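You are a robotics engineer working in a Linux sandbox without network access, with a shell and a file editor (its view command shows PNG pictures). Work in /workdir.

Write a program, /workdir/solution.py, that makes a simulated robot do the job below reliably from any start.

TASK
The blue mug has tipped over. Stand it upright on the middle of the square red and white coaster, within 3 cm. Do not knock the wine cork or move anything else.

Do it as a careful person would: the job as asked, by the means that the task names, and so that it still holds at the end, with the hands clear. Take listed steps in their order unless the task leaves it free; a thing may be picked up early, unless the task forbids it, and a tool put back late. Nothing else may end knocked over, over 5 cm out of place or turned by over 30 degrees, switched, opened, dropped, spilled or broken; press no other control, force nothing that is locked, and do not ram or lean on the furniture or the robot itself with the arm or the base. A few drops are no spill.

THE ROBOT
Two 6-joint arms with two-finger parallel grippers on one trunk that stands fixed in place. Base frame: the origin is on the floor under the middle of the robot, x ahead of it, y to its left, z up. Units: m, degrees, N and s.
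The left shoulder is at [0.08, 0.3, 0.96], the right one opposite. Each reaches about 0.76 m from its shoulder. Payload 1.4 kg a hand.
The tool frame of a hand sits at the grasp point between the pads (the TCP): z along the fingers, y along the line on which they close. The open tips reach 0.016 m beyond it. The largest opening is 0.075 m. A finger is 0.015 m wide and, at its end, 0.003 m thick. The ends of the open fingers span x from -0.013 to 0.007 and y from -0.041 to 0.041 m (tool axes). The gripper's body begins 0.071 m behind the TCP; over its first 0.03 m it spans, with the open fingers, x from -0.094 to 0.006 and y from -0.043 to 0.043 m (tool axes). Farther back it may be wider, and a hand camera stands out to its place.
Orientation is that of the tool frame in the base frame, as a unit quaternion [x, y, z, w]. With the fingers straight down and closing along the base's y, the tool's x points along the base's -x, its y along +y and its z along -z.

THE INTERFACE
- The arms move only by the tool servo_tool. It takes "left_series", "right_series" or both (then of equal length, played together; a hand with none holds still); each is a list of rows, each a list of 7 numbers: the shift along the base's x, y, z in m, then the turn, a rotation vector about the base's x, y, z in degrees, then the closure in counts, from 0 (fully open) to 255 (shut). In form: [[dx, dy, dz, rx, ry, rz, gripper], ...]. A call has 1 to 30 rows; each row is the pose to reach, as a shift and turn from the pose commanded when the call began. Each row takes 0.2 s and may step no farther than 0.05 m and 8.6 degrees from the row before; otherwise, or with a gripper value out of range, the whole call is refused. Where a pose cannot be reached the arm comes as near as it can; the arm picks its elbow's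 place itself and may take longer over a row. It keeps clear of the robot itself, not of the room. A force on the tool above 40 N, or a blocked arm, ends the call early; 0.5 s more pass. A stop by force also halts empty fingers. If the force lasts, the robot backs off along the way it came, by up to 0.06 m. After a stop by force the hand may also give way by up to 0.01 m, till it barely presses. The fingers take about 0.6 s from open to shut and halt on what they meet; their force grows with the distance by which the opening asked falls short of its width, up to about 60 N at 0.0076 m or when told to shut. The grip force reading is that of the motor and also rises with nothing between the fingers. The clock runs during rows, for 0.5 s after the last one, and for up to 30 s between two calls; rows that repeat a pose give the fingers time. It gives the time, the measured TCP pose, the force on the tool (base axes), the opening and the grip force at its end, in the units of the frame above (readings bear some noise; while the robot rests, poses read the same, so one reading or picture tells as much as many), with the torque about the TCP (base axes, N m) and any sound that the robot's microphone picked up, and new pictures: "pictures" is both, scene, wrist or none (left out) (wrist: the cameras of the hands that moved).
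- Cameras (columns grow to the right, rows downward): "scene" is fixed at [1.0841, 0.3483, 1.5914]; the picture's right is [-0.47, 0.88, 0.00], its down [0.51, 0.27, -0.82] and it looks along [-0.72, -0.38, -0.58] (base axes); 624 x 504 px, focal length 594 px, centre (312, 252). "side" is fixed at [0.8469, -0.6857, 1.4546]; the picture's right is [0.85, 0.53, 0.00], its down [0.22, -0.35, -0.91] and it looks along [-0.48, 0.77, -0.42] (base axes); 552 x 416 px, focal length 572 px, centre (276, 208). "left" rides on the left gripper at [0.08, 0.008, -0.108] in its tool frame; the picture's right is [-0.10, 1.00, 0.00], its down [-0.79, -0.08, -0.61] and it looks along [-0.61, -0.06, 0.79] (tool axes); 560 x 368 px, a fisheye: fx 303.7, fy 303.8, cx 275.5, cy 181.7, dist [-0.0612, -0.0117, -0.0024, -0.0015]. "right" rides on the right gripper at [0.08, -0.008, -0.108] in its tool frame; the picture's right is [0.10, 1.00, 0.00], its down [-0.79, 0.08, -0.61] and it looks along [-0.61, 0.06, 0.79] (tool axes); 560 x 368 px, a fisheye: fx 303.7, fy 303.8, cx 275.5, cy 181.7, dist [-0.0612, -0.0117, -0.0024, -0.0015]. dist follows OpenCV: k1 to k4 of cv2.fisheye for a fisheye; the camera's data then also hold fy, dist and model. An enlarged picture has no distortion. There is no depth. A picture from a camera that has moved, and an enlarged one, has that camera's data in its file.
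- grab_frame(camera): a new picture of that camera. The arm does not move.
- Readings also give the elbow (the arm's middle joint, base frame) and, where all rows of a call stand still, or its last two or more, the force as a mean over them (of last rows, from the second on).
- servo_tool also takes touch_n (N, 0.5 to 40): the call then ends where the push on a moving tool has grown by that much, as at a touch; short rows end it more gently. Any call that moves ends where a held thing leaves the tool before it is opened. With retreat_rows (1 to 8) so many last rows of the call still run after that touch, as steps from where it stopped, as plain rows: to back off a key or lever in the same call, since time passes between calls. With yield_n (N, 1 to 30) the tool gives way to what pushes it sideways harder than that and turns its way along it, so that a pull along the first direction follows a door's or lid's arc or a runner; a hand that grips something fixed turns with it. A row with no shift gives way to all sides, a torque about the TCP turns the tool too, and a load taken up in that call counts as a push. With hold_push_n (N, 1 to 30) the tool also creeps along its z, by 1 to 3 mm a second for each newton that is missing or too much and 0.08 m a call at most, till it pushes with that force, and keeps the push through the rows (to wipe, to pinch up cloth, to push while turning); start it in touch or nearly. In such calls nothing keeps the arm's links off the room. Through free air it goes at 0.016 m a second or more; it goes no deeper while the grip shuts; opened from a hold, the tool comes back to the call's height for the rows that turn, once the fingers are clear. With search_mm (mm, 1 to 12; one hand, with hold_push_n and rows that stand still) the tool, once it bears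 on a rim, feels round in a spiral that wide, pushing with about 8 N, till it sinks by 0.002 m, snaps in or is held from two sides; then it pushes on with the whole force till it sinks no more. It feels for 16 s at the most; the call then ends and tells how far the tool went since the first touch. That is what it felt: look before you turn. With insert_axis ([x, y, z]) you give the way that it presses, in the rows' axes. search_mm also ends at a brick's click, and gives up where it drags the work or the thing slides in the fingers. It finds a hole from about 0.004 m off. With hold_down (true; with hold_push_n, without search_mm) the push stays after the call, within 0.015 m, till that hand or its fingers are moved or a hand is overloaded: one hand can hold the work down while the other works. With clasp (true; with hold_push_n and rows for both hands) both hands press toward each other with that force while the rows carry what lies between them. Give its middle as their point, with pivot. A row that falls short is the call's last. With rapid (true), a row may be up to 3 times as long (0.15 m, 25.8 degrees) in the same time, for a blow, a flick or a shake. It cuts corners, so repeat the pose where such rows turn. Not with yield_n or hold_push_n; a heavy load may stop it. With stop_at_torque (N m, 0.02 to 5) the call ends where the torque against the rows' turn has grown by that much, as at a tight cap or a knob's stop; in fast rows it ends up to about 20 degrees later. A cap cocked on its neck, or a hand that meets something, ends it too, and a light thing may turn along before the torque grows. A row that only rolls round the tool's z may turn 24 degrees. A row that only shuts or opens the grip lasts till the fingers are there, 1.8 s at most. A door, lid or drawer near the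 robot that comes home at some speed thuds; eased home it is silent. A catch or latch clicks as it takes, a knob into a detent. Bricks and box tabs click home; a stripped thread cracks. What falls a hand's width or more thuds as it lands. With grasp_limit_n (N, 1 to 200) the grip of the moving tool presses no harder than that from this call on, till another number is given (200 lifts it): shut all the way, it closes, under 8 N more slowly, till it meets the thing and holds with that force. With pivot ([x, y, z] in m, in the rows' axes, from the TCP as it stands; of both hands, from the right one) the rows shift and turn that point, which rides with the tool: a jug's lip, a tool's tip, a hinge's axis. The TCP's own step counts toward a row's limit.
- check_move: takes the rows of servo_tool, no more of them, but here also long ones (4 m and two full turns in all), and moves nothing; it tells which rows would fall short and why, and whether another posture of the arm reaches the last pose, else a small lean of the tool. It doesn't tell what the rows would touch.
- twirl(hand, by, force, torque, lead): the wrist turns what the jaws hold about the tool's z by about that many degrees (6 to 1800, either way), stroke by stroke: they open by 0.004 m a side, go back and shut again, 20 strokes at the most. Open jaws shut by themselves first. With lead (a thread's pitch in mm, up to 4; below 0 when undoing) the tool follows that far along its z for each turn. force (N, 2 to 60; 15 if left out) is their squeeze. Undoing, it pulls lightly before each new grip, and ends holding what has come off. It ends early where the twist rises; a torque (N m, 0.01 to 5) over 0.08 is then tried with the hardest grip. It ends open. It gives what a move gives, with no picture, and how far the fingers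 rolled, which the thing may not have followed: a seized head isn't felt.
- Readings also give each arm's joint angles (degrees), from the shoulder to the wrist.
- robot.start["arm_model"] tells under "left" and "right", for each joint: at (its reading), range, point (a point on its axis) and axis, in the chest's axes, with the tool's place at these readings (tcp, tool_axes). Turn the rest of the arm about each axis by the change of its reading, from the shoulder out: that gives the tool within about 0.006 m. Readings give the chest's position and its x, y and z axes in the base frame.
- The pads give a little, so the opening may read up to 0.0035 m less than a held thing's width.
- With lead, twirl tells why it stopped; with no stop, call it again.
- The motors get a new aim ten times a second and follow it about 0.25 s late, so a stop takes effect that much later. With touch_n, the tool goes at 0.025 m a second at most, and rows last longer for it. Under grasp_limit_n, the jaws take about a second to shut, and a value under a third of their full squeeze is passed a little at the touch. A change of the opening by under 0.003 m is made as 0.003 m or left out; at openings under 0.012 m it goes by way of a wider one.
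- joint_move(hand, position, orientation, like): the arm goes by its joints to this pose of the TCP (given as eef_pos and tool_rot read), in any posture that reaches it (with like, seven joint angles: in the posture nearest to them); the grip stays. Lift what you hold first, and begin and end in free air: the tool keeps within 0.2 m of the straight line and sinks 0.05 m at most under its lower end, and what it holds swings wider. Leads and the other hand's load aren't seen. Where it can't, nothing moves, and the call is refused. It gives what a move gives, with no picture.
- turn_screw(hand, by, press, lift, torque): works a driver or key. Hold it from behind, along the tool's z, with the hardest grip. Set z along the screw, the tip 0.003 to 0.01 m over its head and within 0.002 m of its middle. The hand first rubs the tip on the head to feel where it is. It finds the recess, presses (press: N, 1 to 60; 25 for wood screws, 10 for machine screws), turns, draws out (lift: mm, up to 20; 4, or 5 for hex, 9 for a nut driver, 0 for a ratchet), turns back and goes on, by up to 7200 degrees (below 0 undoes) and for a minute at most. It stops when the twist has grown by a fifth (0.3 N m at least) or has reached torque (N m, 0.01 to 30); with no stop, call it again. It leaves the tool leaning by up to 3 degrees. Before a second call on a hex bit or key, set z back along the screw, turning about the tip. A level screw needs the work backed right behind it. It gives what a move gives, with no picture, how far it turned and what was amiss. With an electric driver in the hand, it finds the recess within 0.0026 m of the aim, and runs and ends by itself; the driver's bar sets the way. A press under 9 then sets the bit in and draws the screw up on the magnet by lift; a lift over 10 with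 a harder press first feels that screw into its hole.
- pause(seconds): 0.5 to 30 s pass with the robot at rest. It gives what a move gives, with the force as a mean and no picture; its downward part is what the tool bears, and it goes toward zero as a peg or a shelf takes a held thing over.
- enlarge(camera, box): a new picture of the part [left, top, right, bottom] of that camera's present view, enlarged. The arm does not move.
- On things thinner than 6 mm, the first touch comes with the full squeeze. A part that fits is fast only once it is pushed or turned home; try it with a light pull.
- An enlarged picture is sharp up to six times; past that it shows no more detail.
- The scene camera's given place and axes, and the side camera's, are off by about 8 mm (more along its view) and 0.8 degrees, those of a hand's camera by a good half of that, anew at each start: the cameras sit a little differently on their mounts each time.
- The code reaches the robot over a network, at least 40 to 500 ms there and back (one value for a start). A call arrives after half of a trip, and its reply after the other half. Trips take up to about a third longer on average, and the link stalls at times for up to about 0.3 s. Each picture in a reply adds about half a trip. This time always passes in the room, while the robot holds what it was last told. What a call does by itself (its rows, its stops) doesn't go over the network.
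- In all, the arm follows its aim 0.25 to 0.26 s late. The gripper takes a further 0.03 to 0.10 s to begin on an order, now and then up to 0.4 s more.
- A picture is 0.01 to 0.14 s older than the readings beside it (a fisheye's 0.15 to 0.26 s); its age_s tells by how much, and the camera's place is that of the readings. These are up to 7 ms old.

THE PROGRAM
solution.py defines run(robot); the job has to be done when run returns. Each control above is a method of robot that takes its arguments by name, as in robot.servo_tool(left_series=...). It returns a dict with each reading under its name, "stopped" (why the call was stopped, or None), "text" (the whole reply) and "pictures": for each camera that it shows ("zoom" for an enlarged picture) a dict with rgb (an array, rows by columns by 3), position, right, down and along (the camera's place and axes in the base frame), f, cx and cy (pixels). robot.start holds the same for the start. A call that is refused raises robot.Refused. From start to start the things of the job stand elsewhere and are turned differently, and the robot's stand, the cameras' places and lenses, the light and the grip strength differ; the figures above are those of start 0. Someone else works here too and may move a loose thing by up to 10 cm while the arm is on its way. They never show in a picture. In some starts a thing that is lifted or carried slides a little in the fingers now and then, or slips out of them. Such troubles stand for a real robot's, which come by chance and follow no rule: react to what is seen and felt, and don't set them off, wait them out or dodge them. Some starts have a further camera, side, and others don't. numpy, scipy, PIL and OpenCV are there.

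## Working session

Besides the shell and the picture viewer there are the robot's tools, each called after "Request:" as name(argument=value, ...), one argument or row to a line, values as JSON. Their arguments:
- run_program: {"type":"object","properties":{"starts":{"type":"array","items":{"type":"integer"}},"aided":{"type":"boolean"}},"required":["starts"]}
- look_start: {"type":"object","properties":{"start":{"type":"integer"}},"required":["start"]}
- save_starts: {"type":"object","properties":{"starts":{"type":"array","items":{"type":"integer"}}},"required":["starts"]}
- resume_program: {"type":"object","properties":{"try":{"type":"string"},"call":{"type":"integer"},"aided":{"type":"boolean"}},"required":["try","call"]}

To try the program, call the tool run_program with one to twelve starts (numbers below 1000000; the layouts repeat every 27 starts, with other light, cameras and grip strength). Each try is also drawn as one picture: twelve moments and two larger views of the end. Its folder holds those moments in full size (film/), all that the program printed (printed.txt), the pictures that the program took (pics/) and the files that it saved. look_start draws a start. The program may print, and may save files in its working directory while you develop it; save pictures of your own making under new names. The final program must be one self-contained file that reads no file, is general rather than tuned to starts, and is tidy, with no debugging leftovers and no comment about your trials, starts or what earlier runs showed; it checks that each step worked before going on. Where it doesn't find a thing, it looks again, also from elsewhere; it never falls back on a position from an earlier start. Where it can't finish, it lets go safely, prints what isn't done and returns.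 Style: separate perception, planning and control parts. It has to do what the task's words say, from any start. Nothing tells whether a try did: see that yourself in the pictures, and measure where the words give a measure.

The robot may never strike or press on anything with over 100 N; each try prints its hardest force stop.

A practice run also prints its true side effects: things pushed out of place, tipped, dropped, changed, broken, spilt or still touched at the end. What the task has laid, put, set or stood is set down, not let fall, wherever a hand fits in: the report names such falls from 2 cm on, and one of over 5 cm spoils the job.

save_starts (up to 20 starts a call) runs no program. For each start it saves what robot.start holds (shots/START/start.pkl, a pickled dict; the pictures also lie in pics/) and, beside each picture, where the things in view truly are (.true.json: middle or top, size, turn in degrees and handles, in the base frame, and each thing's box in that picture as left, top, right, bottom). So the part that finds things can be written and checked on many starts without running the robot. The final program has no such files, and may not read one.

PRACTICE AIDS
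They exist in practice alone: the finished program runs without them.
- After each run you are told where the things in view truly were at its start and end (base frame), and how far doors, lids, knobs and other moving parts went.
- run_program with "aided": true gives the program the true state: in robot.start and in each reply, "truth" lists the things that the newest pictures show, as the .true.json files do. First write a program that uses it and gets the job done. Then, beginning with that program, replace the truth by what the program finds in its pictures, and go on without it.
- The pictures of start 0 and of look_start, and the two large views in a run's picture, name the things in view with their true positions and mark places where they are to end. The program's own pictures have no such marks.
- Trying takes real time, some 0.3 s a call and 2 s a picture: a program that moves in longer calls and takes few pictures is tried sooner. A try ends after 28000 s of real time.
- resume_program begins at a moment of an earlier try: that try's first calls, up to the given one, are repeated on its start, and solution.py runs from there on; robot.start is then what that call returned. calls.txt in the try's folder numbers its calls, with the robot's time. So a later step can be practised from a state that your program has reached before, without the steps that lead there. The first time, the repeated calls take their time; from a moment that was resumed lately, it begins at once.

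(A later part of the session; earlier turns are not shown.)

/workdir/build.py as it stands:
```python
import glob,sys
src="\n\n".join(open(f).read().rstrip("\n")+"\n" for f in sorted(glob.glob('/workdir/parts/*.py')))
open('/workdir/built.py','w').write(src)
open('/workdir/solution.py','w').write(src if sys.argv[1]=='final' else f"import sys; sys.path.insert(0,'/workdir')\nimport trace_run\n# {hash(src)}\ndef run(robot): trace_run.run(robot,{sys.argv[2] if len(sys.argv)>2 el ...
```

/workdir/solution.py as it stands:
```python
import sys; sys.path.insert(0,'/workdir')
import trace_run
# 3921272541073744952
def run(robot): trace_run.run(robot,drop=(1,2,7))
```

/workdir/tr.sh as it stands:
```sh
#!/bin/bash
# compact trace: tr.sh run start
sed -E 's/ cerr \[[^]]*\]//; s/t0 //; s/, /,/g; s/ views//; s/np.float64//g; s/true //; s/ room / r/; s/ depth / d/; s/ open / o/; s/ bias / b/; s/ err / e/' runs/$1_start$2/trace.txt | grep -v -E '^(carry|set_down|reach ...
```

Request:
run_program(
  starts=[65,66,67,68,69,70,71,72,73,74,75,76],
  aided=true,
)

```text
start 65: the program ran to its end; ended at 145 s after 145 calls; force stops 0; side effects: none; picture: runs/035_start65/film.png
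truly, at the start (base frame, m): mug middle [0.56, -0.087, 0.931], turned -11.0 degrees; coaster middle [0.538, -0.011, 0.901], turned 16.0 degrees; wine cork middle [0.546, 0.297, 0.919], turned 15.0 degrees; lemon middle [0.512, -0.31, 0.95], turned -112.0 degrees; wooden board middle [0.52, -0.37, 0.911], turned -90.0 degrees; lime middle [0.527, -0.45, 0.945], turned -62.0 degrees; serving drawer middle [0.576, -0.185, 0.761], slid to 0.0 (shut 0.0, open 0.4); wooden spoon middle [0.652, 0.35, 0.908], turned 92.0 degrees; bar drawer middle [0.576, 0.5, 0.762], slid to 0.0 (shut 0.0, open 0.4)
truly, at the end (base frame, m): mug middle [0.551, -0.006, 0.949], turned -12.0 degrees; coaster middle [0.537, -0.002, 0.901], turned 15.0 degrees; wine cork middle [0.546, 0.297, 0.919], turned 15.0 degrees; lemon middle [0.512, -0.31, 0.95], turned -112.0 degrees; wooden board middle [0.52, -0.37, 0.911], turned -90.0 degrees; lime middle [0.527, -0.45, 0.945], turned -62.0 degrees; red wine bottle middle [0.704, 0.07, 1.049], turned -102.0 degrees
truly, parts that move: serving drawer slides from 0 (shut) to 400 (open) mm: 0 at the start, 0 to 0 on the way, 0 at the end; bar drawer slides from 0 (shut) to 400 (open) mm: 0 at the start, 0 to 0 on the way, 0 at the end; corkscrew worm turns from 0 (shut) to 90 (open) degrees: -0 at the start, -0 to -0 on the way, -0 at the end; corkscrew lever turns from 0 (shut) to 130 (open) degrees: 0 at the start, 0 to 0 on the way, 0 at the end
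   slack at call 56 row 4 of 8 tilt 87
   !! MOVED coaster [0.538, -0.011, 0.901] 16.0 0 -> [0.538, -0.002, 0.901] 15.0 0 call 56 tcp [0.5247, -0.0786, 1.069]
   convey failed t0 #60 true [533, -61] h2 tilt89
The mug stands on the middle of the coaster.
RESULT axis [-5, 0] worst 15 tilt 0 surveys 3

start 66: the program ran to its end; ended at 165 s after 147 calls; force stops 0; side effects: none; picture: runs/035_start66/film.png
truly, at the start (base frame, m): mug middle [0.668, -0.043, 0.931], turned -8.0 degrees; coaster middle [0.506, 0.069, 0.901], turned -5.0 degrees; wine cork middle [0.594, 0.31, 0.919], turned 94.0 degrees; wooden board middle [0.62, -0.32, 0.911], turned -90.0 degrees; lemon middle [0.612, -0.26, 0.95], turned -112.0 degrees; lime middle [0.627, -0.4, 0.945], turned -62.0 degrees; serving drawer middle [0.676, -0.135, 0.761], slid to 0.0 (shut 0.0, open 0.4); wooden spoon middle [0.752, 0.4, 0.908], turned 92.0 degrees; bar drawer middle [0.676, 0.55, 0.762], slid to 0.0 (shut 0.0, open 0.4)
truly, at the end (base frame, m): mug middle [0.516, 0.063, 0.949], turned -15.0 degrees; coaster middle [0.506, 0.069, 0.901], turned -5.0 degrees; wine cork middle [0.594, 0.31, 0.919], turned 94.0 degrees; lemon middle [0.612, -0.26, 0.95], turned -112.0 degrees
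truly, parts that move: serving drawer slides from 0 (shut) to 400 (open) mm: 0 at the start, 0 to 0 on the way, 0 at the end; bar drawer slides from 0 (shut) to 400 (open) mm: 0 at the start, 0 to 0 on the way, 0 at the end; corkscrew worm turns from 0 (shut) to 90 (open) degrees: -0 at the start, -0 to -0 on the way, -0 at the end; corkscrew lever turns from 0 (shut) to 130 (open) degrees: 0 at the start, 0 to 0 on the way, 0 at the end
   slack at call 56 row 3 of 7 tilt 89
   convey failed t0 #60 true [677, 6] h1 tilt89
The mug stands on the middle of the coaster.
RESULT axis [-8, -1] worst 12 tilt 0 surveys 3

start 67: the program ran to its end; ended at 291 s after 226 calls; force stops 0; side effects: none; picture: runs/035_start67/film.png
truly, at the start (base frame, m): mug middle [0.618, -0.093, 0.931], turned -8.0 degrees; coaster middle [0.619, 0.064, 0.901], turned 78.0 degrees; wine cork middle [0.6, 0.277, 0.919], turned -15.0 degrees; lemon middle [0.562, -0.31, 0.95], turned -112.0 degrees; wooden board middle [0.57, -0.37, 0.911], turned -90.0 degrees; lime middle [0.577, -0.45, 0.945], turned -62.0 degrees; serving drawer middle [0.626, -0.185, 0.761], slid to 0.0 (shut 0.0, open 0.4); bar drawer middle [0.626, 0.5, 0.762], slid to 0.0 (shut 0.0, open 0.4); wooden spoon middle [0.702, 0.35, 0.908], turned 92.0 degrees
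truly, at the end (base frame, m): mug middle [0.631, 0.06, 0.949], turned -12.0 degrees; coaster middle [0.619, 0.064, 0.901], turned 78.0 degrees; wine cork middle [0.6, 0.277, 0.919], turned -15.0 degrees; lemon middle [0.562, -0.31, 0.95], turned -112.0 degrees; wooden board middle [0.57, -0.37, 0.911], turned -90.0 degrees; lime middle [0.577, -0.45, 0.945], turned -62.0 degrees
truly, parts that move: serving drawer slides from 0 (shut) to 400 (open) mm: 0 at the start, 0 to 0 on the way, 0 at the end; bar drawer slides from 0 (shut) to 400 (open) mm: 0 at the start, 0 to 0 on the way, 0 at the end; corkscrew worm turns from 0 (shut) to 90 (open) degrees: -0 at the start, -0 to -0 on the way, -0 at the end; corkscrew lever turns from 0 (shut) to 130 (open) degrees: 0 at the start, 0 to 0 on the way, 0 at the end
   slack at call 62 row 4 of 9 tilt 55
   convey failed t0 #66 true [597, -89] h1 tilt89
The mug stands on the middle of the coaster.
RESULT axis [-7, 0] worst 13 tilt 0 surveys 5

start 68: the program ran to its end; ended at 191 s after 150 calls; force stops 0; side effects: none; picture: runs/035_start68/film.png
truly, at the start (base frame, m): mug middle [0.568, -0.093, 0.931], turned -8.0 degrees; coaster middle [0.439, 0.07, 0.901], turned 29.0 degrees; wine cork middle [0.531, 0.196, 0.919], turned 118.0 degrees; lemon middle [0.512, -0.31, 0.95], turned -112.0 degrees; wooden board middle [0.52, -0.37, 0.911], turned -90.0 degrees; lime middle [0.527, -0.45, 0.945], turned -62.0 degrees; serving drawer middle [0.576, -0.185, 0.761], slid to 0.0 (shut 0.0, open 0.4); wooden spoon middle [0.652, 0.35, 0.908], turned 92.0 degrees; bar drawer middle [0.576, 0.5, 0.762], slid to 0.0 (shut 0.0, open 0.4)
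truly, at the end (base frame, m): mug middle [0.449, 0.077, 0.949], turned 44.0 degrees; coaster middle [0.439, 0.07, 0.901], turned 29.0 degrees; wine cork middle [0.531, 0.196, 0.919], turned 118.0 degrees; lemon middle [0.512, -0.31, 0.95], turned -112.0 degrees; wooden board middle [0.52, -0.37, 0.911], turned -90.0 degrees; lime middle [0.527, -0.45, 0.945], turned -62.0 degrees
truly, parts that move: serving drawer slides from 0 (shut) to 400 (open) mm: 0 at the start, 0 to 0 on the way, 0 at the end; bar drawer slides from 0 (shut) to 400 (open) mm: 0 at the start, 0 to 0 on the way, 0 at the end; corkscrew worm turns from 0 (shut) to 90 (open) degrees: -0 at the start, -0 to -0 on the way, -0 at the end; corkscrew lever turns from 0 (shut) to 130 (open) degrees: 0 at the start, 0 to 0 on the way, 0 at the end
   slack at call 51 row 3 of 9 tilt 86
   convey failed t0 #55 true [564, -95] h0 tilt0
   !! MOVED mug [0.582, -0.088, 0.947] 21.0 0 -> [0.639, -0.028, 0.947] 21.0 0 call 77 tcp [0.2728, 0.1618, 1.1534]
   reach failed t0 #81 true [621, -35] h0 tilt0
The mug stands on the middle of the coaster.
RESULT axis [-4, -6] worst 12 tilt 0 surveys 4

start 69: the program ran to its end; ended at 151 s after 144 calls; force stops 0; side effects: none; picture: runs/035_start69/film.png
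truly, at the start (base frame, m): mug middle [0.618, -0.093, 0.931], turned -8.0 degrees; coaster middle [0.458, 0.062, 0.901], turned 93.0 degrees; wine cork middle [0.621, 0.199, 0.919], turned -87.0 degrees; lemon middle [0.562, -0.31, 0.95], turned -112.0 degrees; wooden board middle [0.57, -0.37, 0.911], turned -90.0 degrees; lime middle [0.577, -0.45, 0.945], turned -62.0 degrees; serving drawer middle [0.626, -0.185, 0.761], slid to 0.0 (shut 0.0, open 0.4); bar drawer middle [0.626, 0.5, 0.762], slid to 0.0 (shut 0.0, open 0.4); wooden spoon middle [0.702, 0.35, 0.908], turned 92.0 degrees
truly, at the end (base frame, m): mug middle [0.463, 0.051, 0.949], turned -58.0 degrees; coaster middle [0.458, 0.062, 0.901], turned 93.0 degrees; wine cork middle [0.621, 0.199, 0.919], turned -87.0 degrees; lemon middle [0.562, -0.31, 0.95], turned -112.0 degrees; wooden board middle [0.57, -0.37, 0.911], turned -90.0 degrees
truly, parts that move: serving drawer slides from 0 (shut) to 400 (open) mm: 0 at the start, 0 to 0 on the way, 0 at the end; bar drawer slides from 0 (shut) to 400 (open) mm: 0 at the start, 0 to 0 on the way, 0 at the end; corkscrew worm turns from 0 (shut) to 90 (open) degrees: -0 at the start, -0 to -0 on the way, -0 at the end; corkscrew lever turns from 0 (shut) to 130 (open) degrees: 0 at the start, 0 to 0 on the way, 0 at the end
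   slack at call 53 row 4 of 8 tilt 89
   convey failed t0 #57 true [598, -56] h1 tilt89
The mug stands on the middle of the coaster.
RESULT axis [-5, 5] worst 12 tilt 0 surveys 3

start 70: the program ran to its end; ended at 137 s after 153 calls; force stops 0; side effects: none; picture: runs/035_start70/film.png
truly, at the start (base frame, m): mug middle [0.618, -0.093, 0.931], turned -8.0 degrees; coaster middle [0.474, 0.376, 0.901], turned 35.0 degrees; wine cork middle [0.6, 0.38, 0.919], turned 153.0 degrees; lemon middle [0.562, -0.31, 0.95], turned -112.0 degrees; wooden board middle [0.57, -0.37, 0.911], turned -90.0 degrees; lime middle [0.577, -0.45, 0.945], turned -62.0 degrees; serving drawer middle [0.626, -0.185, 0.761], slid to 0.0 (shut 0.0, open 0.4); bar drawer middle [0.626, 0.5, 0.762], slid to 0.0 (shut 0.0, open 0.4); wooden spoon middle [0.702, 0.35, 0.908], turned 92.0 degrees
truly, at the end (base frame, m): mug middle [0.489, 0.378, 0.949], turned 26.0 degrees; coaster middle [0.474, 0.376, 0.901], turned 35.0 degrees; wine cork middle [0.6, 0.38, 0.919], turned 153.0 degrees; lemon middle [0.562, -0.31, 0.95], turned -112.0 degrees
truly, parts that move: serving drawer slides from 0 (shut) to 400 (open) mm: 0 at the start, 0 to 0 on the way, 0 at the end; bar drawer slides from 0 (shut) to 400 (open) mm: 0 at the start, 0 to 0 on the way, 0 at the end; corkscrew worm turns from 0 (shut) to 90 (open) degrees: -0 at the start, -0 to -0 on the way, -0 at the end; corkscrew lever turns from 0 (shut) to 130 (open) degrees: 0 at the start, 0 to 0 on the way, 0 at the end
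   slack at call 56 row 1 of 5 tilt 72
   convey failed t0 #60 true [593, -1] h1 tilt89
The mug stands on the middle of the coaster.
RESULT axis [-2, -6] worst 15 tilt 0 surveys 3

start 71: the program ran to its end; ended at 178 s after 140 calls; force stops 0; side effects: none; picture: runs/035_start71/film.png
truly, at the start (base frame, m): mug middle [0.618, -0.093, 0.931], turned -8.0 degrees; coaster middle [0.486, 0.069, 0.901], turned 172.0 degrees; wine cork middle [0.453, 0.171, 0.919], turned -167.0 degrees; lemon middle [0.562, -0.31, 0.95], turned -112.0 degrees; wooden board middle [0.57, -0.37, 0.911], turned -90.0 degrees; lime middle [0.577, -0.45, 0.945], turned -62.0 degrees; serving drawer middle [0.626, -0.185, 0.761], slid to 0.0 (shut 0.0, open 0.4); bar drawer middle [0.626, 0.5, 0.762], slid to 0.0 (shut 0.0, open 0.4); wooden spoon middle [0.702, 0.35, 0.908], turned 92.0 degrees
truly, at the end (base frame, m): mug middle [0.496, 0.061, 0.949], turned -44.0 degrees; coaster middle [0.486, 0.069, 0.901], turned 172.0 degrees; wine cork middle [0.453, 0.171, 0.919], turned -167.0 degrees; lemon middle [0.562, -0.31, 0.95], turned -112.0 degrees; wooden board middle [0.57, -0.37, 0.911], turned -90.0 degrees
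truly, parts that move: serving drawer slides from 0 (shut) to 400 (open) mm: 0 at the start, 0 to 0 on the way, 0 at the end; bar drawer slides from 0 (shut) to 400 (open) mm: 0 at the start, 0 to 0 on the way, 0 at the end; corkscrew worm turns from 0 (shut) to 90 (open) degrees: -0 at the start, -0 to -0 on the way, -0 at the end; corkscrew lever turns from 0 (shut) to 130 (open) degrees: 0 at the start, 0 to 0 on the way, 0 at the end
   slack at call 55 row 2 of 6 tilt 87
   convey failed t0 #59 true [602, -59] h1 tilt89
The mug stands on the middle of the coaster.
RESULT axis [-4, 5] worst 13 tilt 0 surveys 3

start 72: the program ran to its end; ended at 140 s after 145 calls; force stops 0; side effects: none; picture: runs/035_start72/film.png
truly, at the start (base frame, m): mug middle [0.618, -0.043, 0.931], turned -8.0 degrees; coaster middle [0.536, 0.123, 0.901], turned -148.0 degrees; wine cork middle [0.556, 0.412, 0.919], turned -87.0 degrees; lemon middle [0.562, -0.26, 0.95], turned -112.0 degrees; wooden board middle [0.57, -0.32, 0.911], turned -90.0 degrees; lime middle [0.577, -0.4, 0.945], turned -62.0 degrees; serving drawer middle [0.626, -0.135, 0.761], slid to 0.0 (shut 0.0, open 0.4); wooden spoon middle [0.702, 0.4, 0.908], turned 92.0 degrees; bar drawer middle [0.626, 0.55, 0.762], slid to 0.0 (shut 0.0, open 0.4)
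truly, at the end (base frame, m): mug middle [0.549, 0.123, 0.949], turned 10.0 degrees; coaster middle [0.536, 0.123, 0.901], turned -148.0 degrees; wine cork middle [0.556, 0.412, 0.919], turned -87.0 degrees; lemon middle [0.562, -0.26, 0.95], turned -112.0 degrees; wooden board middle [0.57, -0.32, 0.911], turned -90.0 degrees; lime middle [0.577, -0.4, 0.945], turned -62.0 degrees
truly, parts that move: serving drawer slides from 0 (shut) to 400 (open) mm: 0 at the start, 0 to 0 on the way, 0 at the end; bar drawer slides from 0 (shut) to 400 (open) mm: 0 at the start, 0 to 0 on the way, 0 at the end; corkscrew worm turns from 0 (shut) to 90 (open) degrees: -0 at the start, -0 to -0 on the way, -0 at the end; corkscrew lever turns from 0 (shut) to 130 (open) degrees: 0 at the start, 0 to 0 on the way, 0 at the end
   slack at call 53 row 2 of 8 tilt 89
   convey failed t0 #67 true [513, -28] h5 tilt11
The mug stands on the middle of the coaster.
RESULT axis [-6, -3] worst 13 tilt 0 surveys 3

start 73: the program ran to its end; ended at 137 s after 145 calls; force stops 0; side effects: none; picture: runs/035_start73/film.png
truly, at the start (base frame, m): mug middle [0.618, -0.143, 0.931], turned -8.0 degrees; coaster middle [0.468, 0.1, 0.901], turned 150.0 degrees; wine cork middle [0.442, 0.2, 0.919], turned -37.0 degrees; lemon middle [0.562, -0.36, 0.95], turned -112.0 degrees; wooden board middle [0.57, -0.42, 0.911], turned -90.0 degrees; lime middle [0.577, -0.5, 0.945], turned -62.0 degrees; serving drawer middle [0.626, -0.236, 0.761], slid to 0.0 (shut 0.0, open 0.4); bar drawer middle [0.626, 0.45, 0.762], slid to 0.0 (shut 0.0, open 0.4); wooden spoon middle [0.702, 0.3, 0.908], turned 92.0 degrees
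truly, at the end (base frame, m): mug middle [0.482, 0.108, 0.949], turned 29.0 degrees; coaster middle [0.468, 0.1, 0.901], turned 150.0 degrees; wine cork middle [0.442, 0.2, 0.919], turned -37.0 degrees; lemon middle [0.562, -0.36, 0.95], turned -112.0 degrees
truly, parts that move: serving drawer slides from 0 (shut) to 400 (open) mm: 0 at the start, 0 to 0 on the way, 0 at the end; bar drawer slides from 0 (shut) to 400 (open) mm: 0 at the start, 0 to 0 on the way, 0 at the end; corkscrew worm turns from 0 (shut) to 90 (open) degrees: -0 at the start, -0 to -0 on the way, -0 at the end; corkscrew lever turns from 0 (shut) to 130 (open) degrees: 0 at the start, 0 to 0 on the way, 0 at the end
   slack at call 63 row 1 of 6 tilt 69
   convey failed t0 #67 true [601, -75] h0 tilt0
The mug stands on the middle of the coaster.
RESULT axis [-3, -1] worst 16 tilt 0 surveys 3

start 74: the program ran to its end; ended at 174 s after 184 calls; force stops 0; side effects: none; picture: runs/035_start74/film.png
truly, at the start (base frame, m): mug middle [0.618, -0.143, 0.931], turned -8.0 degrees; coaster middle [0.564, 0.029, 0.901], turned -32.0 degrees; wine cork middle [0.643, 0.169, 0.919], turned 152.0 degrees; lemon middle [0.562, -0.36, 0.95], turned -112.0 degrees; wooden board middle [0.57, -0.42, 0.911], turned -90.0 degrees; lime middle [0.577, -0.5, 0.945], turned -62.0 degrees; serving drawer middle [0.626, -0.236, 0.761], slid to 0.0 (shut 0.0, open 0.4); bar drawer middle [0.626, 0.45, 0.762], slid to 0.0 (shut 0.0, open 0.4); wooden spoon middle [0.702, 0.3, 0.908], turned 92.0 degrees
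truly, at the end (base frame, m): mug middle [0.574, 0.037, 0.949], turned 32.0 degrees; coaster middle [0.564, 0.029, 0.901], turned -32.0 degrees; wine cork middle [0.643, 0.169, 0.919], turned 152.0 degrees; lemon middle [0.562, -0.36, 0.95], turned -112.0 degrees; wooden board middle [0.57, -0.42, 0.911], turned -90.0 degrees
truly, parts that move: serving drawer slides from 0 (shut) to 400 (open) mm: 0 at the start, 0 to 0 on the way, 0 at the end; bar drawer slides from 0 (shut) to 400 (open) mm: 0 at the start, 0 to 0 on the way, 0 at the end; corkscrew worm turns from 0 (shut) to 90 (open) degrees: -0 at the start, -0 to -0 on the way, -0 at the end; corkscrew lever turns from 0 (shut) to 130 (open) degrees: 0 at the start, 0 to 0 on the way, 0 at the end
   slack at call 57 row 0 of 6 tilt 65
   convey failed t0 #61 true [624, -79] h1 tilt89
   !! STOPPED call 116 stopped in row 5 (left hand): the held thing left the tool; the commanded pose is now the measured one | []
   convey failed t114 #116 true [585, -81] h0 tilt0
The mug stands on the middle of the coaster.
RESULT axis [-6, -2] worst 13 tilt 0 surveys 4

start 75: the program ran to its end; ended at 148 s after 136 calls; force stops 0; side effects: none; picture: runs/035_start75/film.png
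truly, at the start (base frame, m): mug middle [0.618, -0.143, 0.931], turned -8.0 degrees; coaster middle [0.5, 0.09, 0.901], turned 35.0 degrees; wine cork middle [0.474, 0.259, 0.919], turned -36.0 degrees; lemon middle [0.562, -0.36, 0.95], turned -112.0 degrees; wooden board middle [0.57, -0.42, 0.911], turned -90.0 degrees; lime middle [0.577, -0.5, 0.945], turned -62.0 degrees; serving drawer middle [0.626, -0.236, 0.761], slid to 0.0 (shut 0.0, open 0.4); bar drawer middle [0.626, 0.45, 0.762], slid to 0.0 (shut 0.0, open 0.4); wooden spoon middle [0.702, 0.3, 0.908], turned 92.0 degrees
truly, at the end (base frame, m): mug middle [0.515, 0.102, 0.949], turned 54.0 degrees; coaster middle [0.5, 0.09, 0.901], turned 35.0 degrees; wine cork middle [0.474, 0.259, 0.919], turned -36.0 degrees; lemon middle [0.562, -0.36, 0.95], turned -112.0 degrees
truly, parts that move: serving drawer slides from 0 (shut) to 400 (open) mm: 0 at the start, 0 to 0 on the way, 0 at the end; bar drawer slides from 0 (shut) to 400 (open) mm: 0 at the start, 0 to 0 on the way, 0 at the end; corkscrew worm turns from 0 (shut) to 90 (open) degrees: -0 at the start, -0 to -0 on the way, -0 at the end; corkscrew lever turns from 0 (shut) to 130 (open) degrees: 0 at the start, 0 to 0 on the way, 0 at the end
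   slack at call 61 row 2 of 6 tilt 69
   convey failed t0 #65 true [601, -54] h0 tilt0
The mug stands on the middle of the coaster.
RESULT axis [4, -3] worst 19 tilt 0 surveys 3

start 76: the program ran to its end; ended at 140 s after 136 calls; force stops 0; side effects: none; picture: runs/035_start76/film.png
truly, at the start (base frame, m): mug middle [0.618, -0.043, 0.931], turned -8.0 degrees; coaster middle [0.45, 0.139, 0.901], turned 5.0 degrees; wine cork middle [0.559, 0.268, 0.919], turned -143.0 degrees; lemon middle [0.562, -0.26, 0.95], turned -112.0 degrees; wooden board middle [0.57, -0.32, 0.911], turned -90.0 degrees; lime middle [0.577, -0.4, 0.945], turned -62.0 degrees; serving drawer middle [0.626, -0.135, 0.761], slid to 0.0 (shut 0.0, open 0.4); wooden spoon middle [0.702, 0.4, 0.908], turned 92.0 degrees; bar drawer middle [0.626, 0.55, 0.762], slid to 0.0 (shut 0.0, open 0.4)
truly, at the end (base frame, m): mug middle [0.459, 0.145, 0.949], turned 44.0 degrees; coaster middle [0.45, 0.139, 0.901], turned 5.0 degrees; wine cork middle [0.559, 0.268, 0.919], turned -143.0 degrees; lemon middle [0.562, -0.26, 0.95], turned -112.0 degrees; wooden board middle [0.57, -0.32, 0.911], turned -90.0 degrees
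truly, parts that move: serving drawer slides from 0 (shut) to 400 (open) mm: 0 at the start, 0 to 0 on the way, 0 at the end; bar drawer slides from 0 (shut) to 400 (open) mm: 0 at the start, 0 to 0 on the way, 0 at the end; corkscrew worm turns from 0 (shut) to 90 (open) degrees: -0 at the start, -0 to -0 on the way, -0 at the end; corkscrew lever turns from 0 (shut) to 130 (open) degrees: 0 at the start, 0 to 0 on the way, 0 at the end
   slack at call 56 row 2 of 8 tilt 58
   convey failed t0 #60 true [565, -36] h0 tilt0
The mug stands on the middle of the coaster.
RESULT axis [-5, -7] worst 11 tilt 0 surveys 3
```

```bash
cd /workdir && for s in 67 74 68; do echo == $s; ./tr.sh 035 $s | grep -v -E '^(    steady|sight True)' | cut -c1-150; done
```

```text
== 67
survey True #8 [594,-138] h1 tilt89 e[0,1,-1] [0,0,0]
pinch ('left',True,[3,-35,76],'lean',(55.0))
track #46 [609,-141] h1 tilt84 e[-1,1,0] [0,0,4] b[6,7,-15,1,1,-2] o8.8/51N r65/114 d29
track #51 [604,-139] h2 tilt82 e[0,1,-1] [0,0,1] b[5,6,-17,1,1,-2] o8.5/50N r66/115 d30
track #56 [605,-139] h26 tilt82 e[-1,1,-1] [0,0,-2] b[5,6,-16,1,1,-2] o8.5/50N r66/114 d30
track #61 [581,-78] h24 tilt54 e[0,-1,2] [0,2,-1] b[4,7,-11,1,1,-2] o8.0/46N r83/96 d29
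track None #66 [597,-89] h1 tilt89 e[-27,95,43] [-137,-38,-4] b[4,7,-11,1,1,-2] o0.0/44N r110/156 d29
convey False #66 [597,-89] h1 tilt89 e[-27,95,43] [-137,-38,-4] b[4,7,-11,1,1,-2] o0.0/44N r110/156 d29
let_go None t88 #69 [597,-89] h1 tilt89 e[-27,95,43] [-137,-38,-4]
survey True #74 [597,-89] h1 tilt89 e[0,-2,-1] [0,0,1]
pinch None
slew None t126 #96 [662,-84] h1 tilt89 e[-40,-8,-1] [-14,28,1] b[-1,5,-2,-1,0,0] o3.5/0N r161/138
let_go None t128 #97 [662,-84] h1 tilt89 e[-40,-8,-1] [-14,28,1]
survey True #102 [662,-84] h1 tilt89 e[-2,-1,-2] [0,0,0]
pinch None
slew None t190 #139 [662,-96] h1 tilt89 e[25,-14,-2] [-19,40,1] b[4,4,-4,0,0,1] o2.0/0N r230/134
let_go None t191 #140 [662,-96] h1 tilt89 e[25,-14,-2] [-19,40,1]
survey True #145 [662,-96] h1 tilt89 e[-2,-2,-1] [1,0,0]
pinch ('left',True,[3,35,76],'lean',(55.0))
track #179 [670,-101] h1 tilt84 e[-3,-1,0] [1,1,3] b[3,-3,-10,1,-1,0] o9.2/44N r173/128 d30
track #184 [665,-99] h2 tilt82 e[-3,-1,-1] [0,0,5] b[3,-3,-11,1,0,0] o9.2/44N r173/129 d30
track #189 [664,-100] h20 tilt82 e[-2,-1,0] [1,0,5] b[2,-4,-12,1,0,0] o9.2/44N r172/130 d30
track #194 [616,-38] h33 tilt57 e[-1,-3,0] [1,0,3] b[0,-4,-7,1,-1,0] o9.2/44N r174/117 d28
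track #199 [564,27] h26 tilt27 e[-1,-3,1] [1,0,1] b[0,-1,-3,1,0,0] o9.2/43N r141/124 d27
track #204 [516,72] h27 tilt0 e[0,-2,1] [0,0,-1] b[0,4,-1,1,1,1] o9.2/43N r147/129 d26
track #209 [563,65] h29 tilt1 e[0,-1,1] [1,-1,-1] b[-1,3,0,1,0,1] o9.2/43N r108/82 d26
track #214 [611,64] h21 tilt0 e[0,-2,2] [1,0,-1] b[-2,3,0,1,0,1] o9.2/43N r65/33 d27
track #219 [612,64] h1 tilt1 e[0,-1,3] [1,0,-1] b[-2,3,0,2,0,1] o9.1/43N r64/32 d26
let_go None t285 #221 [612,64] h1 tilerr [-1,-1,3] [1,-1,-2]
survey True #226 [612,64] h1 tilt0 e[0,-1,1] [1,0,-34]
== 74
survey True #8 [594,-188] h1 tilt89 e[4,6,-1] [-1,0,0]
pinch ('left',True,[3,-35,76],'lean',(55.0))
track #41 [607,-193] h1 tilt86 e[4,6,0] [0,1,11] b[0,1,-7,1,1,-1] o9.6/52N r59/118 d28
track #46 [604,-188] h2 tilt84 e[5,5,-1] [0,1,11] b[1,1,-9,1,1,-2] o9.4/50N r58/115 d28
track #51 [606,-188] h23 tilt83 e[5,6,-2] [1,1,12] b[2,0,-9,1,1,-2] o9.1/48N r57/113 d28
track #56 [596,-131] h23 tilt65 e[3,4,0] [0,1,13] b[0,0,-7,1,1,-2] o8.4/44N r66/79 d29
track None #61 [624,-79] h1 tilt89 e[-43,-48,36] [13,-29,2] b[0,0,-7,1,1,-2] o0.0/40N r78/24 d29
convey False #61 [624,-79] h1 tilt89 e[-43,-48,36] [13,-29,2] b[0,0,-7,1,1,-2] o0.0/40N r78/24 d29
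let_go None t61 #63 [624,-79] h1 tilt89 e[-43,-48,36] [13,-29,2]
survey True #69 [624,-79] h1 tilt89 e[4,3,-1] [0,1,0]
pinch ('left',True,[3,-35,82],'lean',(65.0))
track #100 [643,-91] h1 tilt87 e[4,3,1] [2,0,13] b[1,0,-4,2,0,-1] o8.9/46N r18/16 d20
track #105 [642,-90] h10 tilt87 e[4,4,0] [2,0,13] b[2,0,-5,2,0,-1] o8.9/46N r18/16 d19
track #110 [645,-90] h29 tilt87 e[4,4,0] [2,0,13] b[2,0,-5,2,0,-1] o8.9/46N r16/14 d20
track #115 [595,-85] h21 tilt58 e[4,3,0] [1,1,12] b[2,3,-7,1,0,0] o8.9/46N r46/54 d18
convey False t114 #116 [585,-81] h0 tilerr [29,36,27] [-57,13,16] b[2,3,-7,1,0,0] o0.0/46N r87/117 d18
let_go None t117 #118 [585,-81] h0 tilerr [29,36,28] [-57,13,16]
survey True #124 [585,-81] h0 tilt0 e[5,3,1] [0,-1,6]
pinch ('right',True,[0,35,76],'lean',(55.0))
track #157 [584,-89] h11 tilt2 e[5,4,0] [1,-1,4] b[5,9,-3,1,0,1] o11.5/60N r113/116 d30
track #162 [583,-90] h24 tilt2 e[5,4,0] [1,-1,5] b[6,8,-2,1,0,1] o11.5/60N r114/117 d31
track #167 [569,-34] h18 tilt1 e[3,2,0] [0,0,0] b[6,6,-4,0,1,1] o11.5/60N r122/80 d31
track #172 [558,26] h27 tilt1 e[3,3,1] [0,0,-1] b[5,9,-2,-1,0,1] o11.5/60N r135/98 d31
track #177 [558,29] h2 tilt1 e[3,3,1] [-3,0,0] b[4,9,-1,-1,0,1] o11.5/60N r126/94 d30
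let_go None t169 #179 [558,27] h1 tilerr [3,3,3] [-1,-1,-2]
survey True #184 [558,27] h1 tilt0 e[6,3,2] [0,-1,-2]
== 68
survey True #8 [544,-138] h1 tilt89 e[2,5,-1] [0,1,0]
pinch ('left',True,[-9,-34,77],'lean',(50.0))
track #40 [557,-138] h2 tilt87 e[1,4,-1] [0,0,0] b[-13,9,11,-4,0,-2] o8.7/36N r65/115 d31
track #45 [555,-137] h12 tilt86 e[1,5,-1] [0,0,0] b[-12,8,11,-4,0,-2] o8.7/36N r64/116 d32
track #50 [555,-136] h26 tilt86 e[1,5,-1] [0,0,0] b[-12,8,11,-4,0,-2] o8.7/36N r65/115 d32
track None #55 [564,-95] h0 tilt0 e[-8,11,19] [-77,37,8] b[-12,8,11,-4,0,-2] o0.0/45N r78/113 d32
convey False #55 [564,-95] h0 tilt0 e[-8,11,19] [-77,37,8] b[-12,8,11,-4,0,-2] o0.0/45N r78/113 d32
let_go None t79 #57 [564,-95] h0 tilerr [-8,11,19] [-77,37,8]
survey True #63 [564,-95] h0 tilt0 e[2,6,2] [1,0,-2]
pinch ('right',True,[-4,-34,78],'lean',(45.0))
sight False #81 [621,-35] h0 tilt0 e[2,6,2] [0,1,-81] b[1,1,0,-2,0,0] o48.1/0N r157/37
reach False #81 [621,-35] h0 tilt0 e[2,6,2] [0,1,-81] b[1,1,0,-2,0,0] o48.1/0N r157/37
let_go None #81 [621,-35] h0 tilt0 e[2,6,2] [0,1,-81]
survey True #86 [621,-35] h0 tilt0 e[2,6,2] [1,0,-2]
pinch ('right',True,[0,35,76],'lean',(55.0))
track #118 [619,-31] h0 tilt3 e[2,7,1] [0,-1,-15] b[4,3,-4,-2,-1,0] o9.0/58N r60/25 d28
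track #123 [620,-30] h26 tilt3 e[3,6,0] [0,-1,-4] b[5,2,-3,-2,-1,0] o9.0/58N r58/24 d27
track #128 [555,-3] h10 tilt2 e[2,5,0] [4,-1,0] b[5,2,-5,-2,-1,0] o9.0/57N r98/54 d28
track #133 [497,33] h24 tilt1 e[2,6,1] [1,0,-1] b[5,3,-5,-2,-1,0] o9.0/58N r126/108 d28
track #138 [434,64] h22 tilt0 e[3,6,1] [0,0,-1] b[5,3,-5,-2,-1,0] o8.7/57N r137/84 d28
track #143 [434,64] h2 tilt0 e[3,6,1] [0,0,-1] b[5,3,-4,-2,-1,0] o8.7/57N r130/80 d28
let_go None t185 #145 [435,64] h1 tilerr [2,6,2] [0,0,-1]
survey True #150 [435,64] h1 tilt0 e[3,6,2] [0,0,-1]
```

```bash
cd /workdir && cp -r parts parts_v3 && python3 build.py trace "drop=(1,2,23),hide_side=True"
```

```text
(no output)
```

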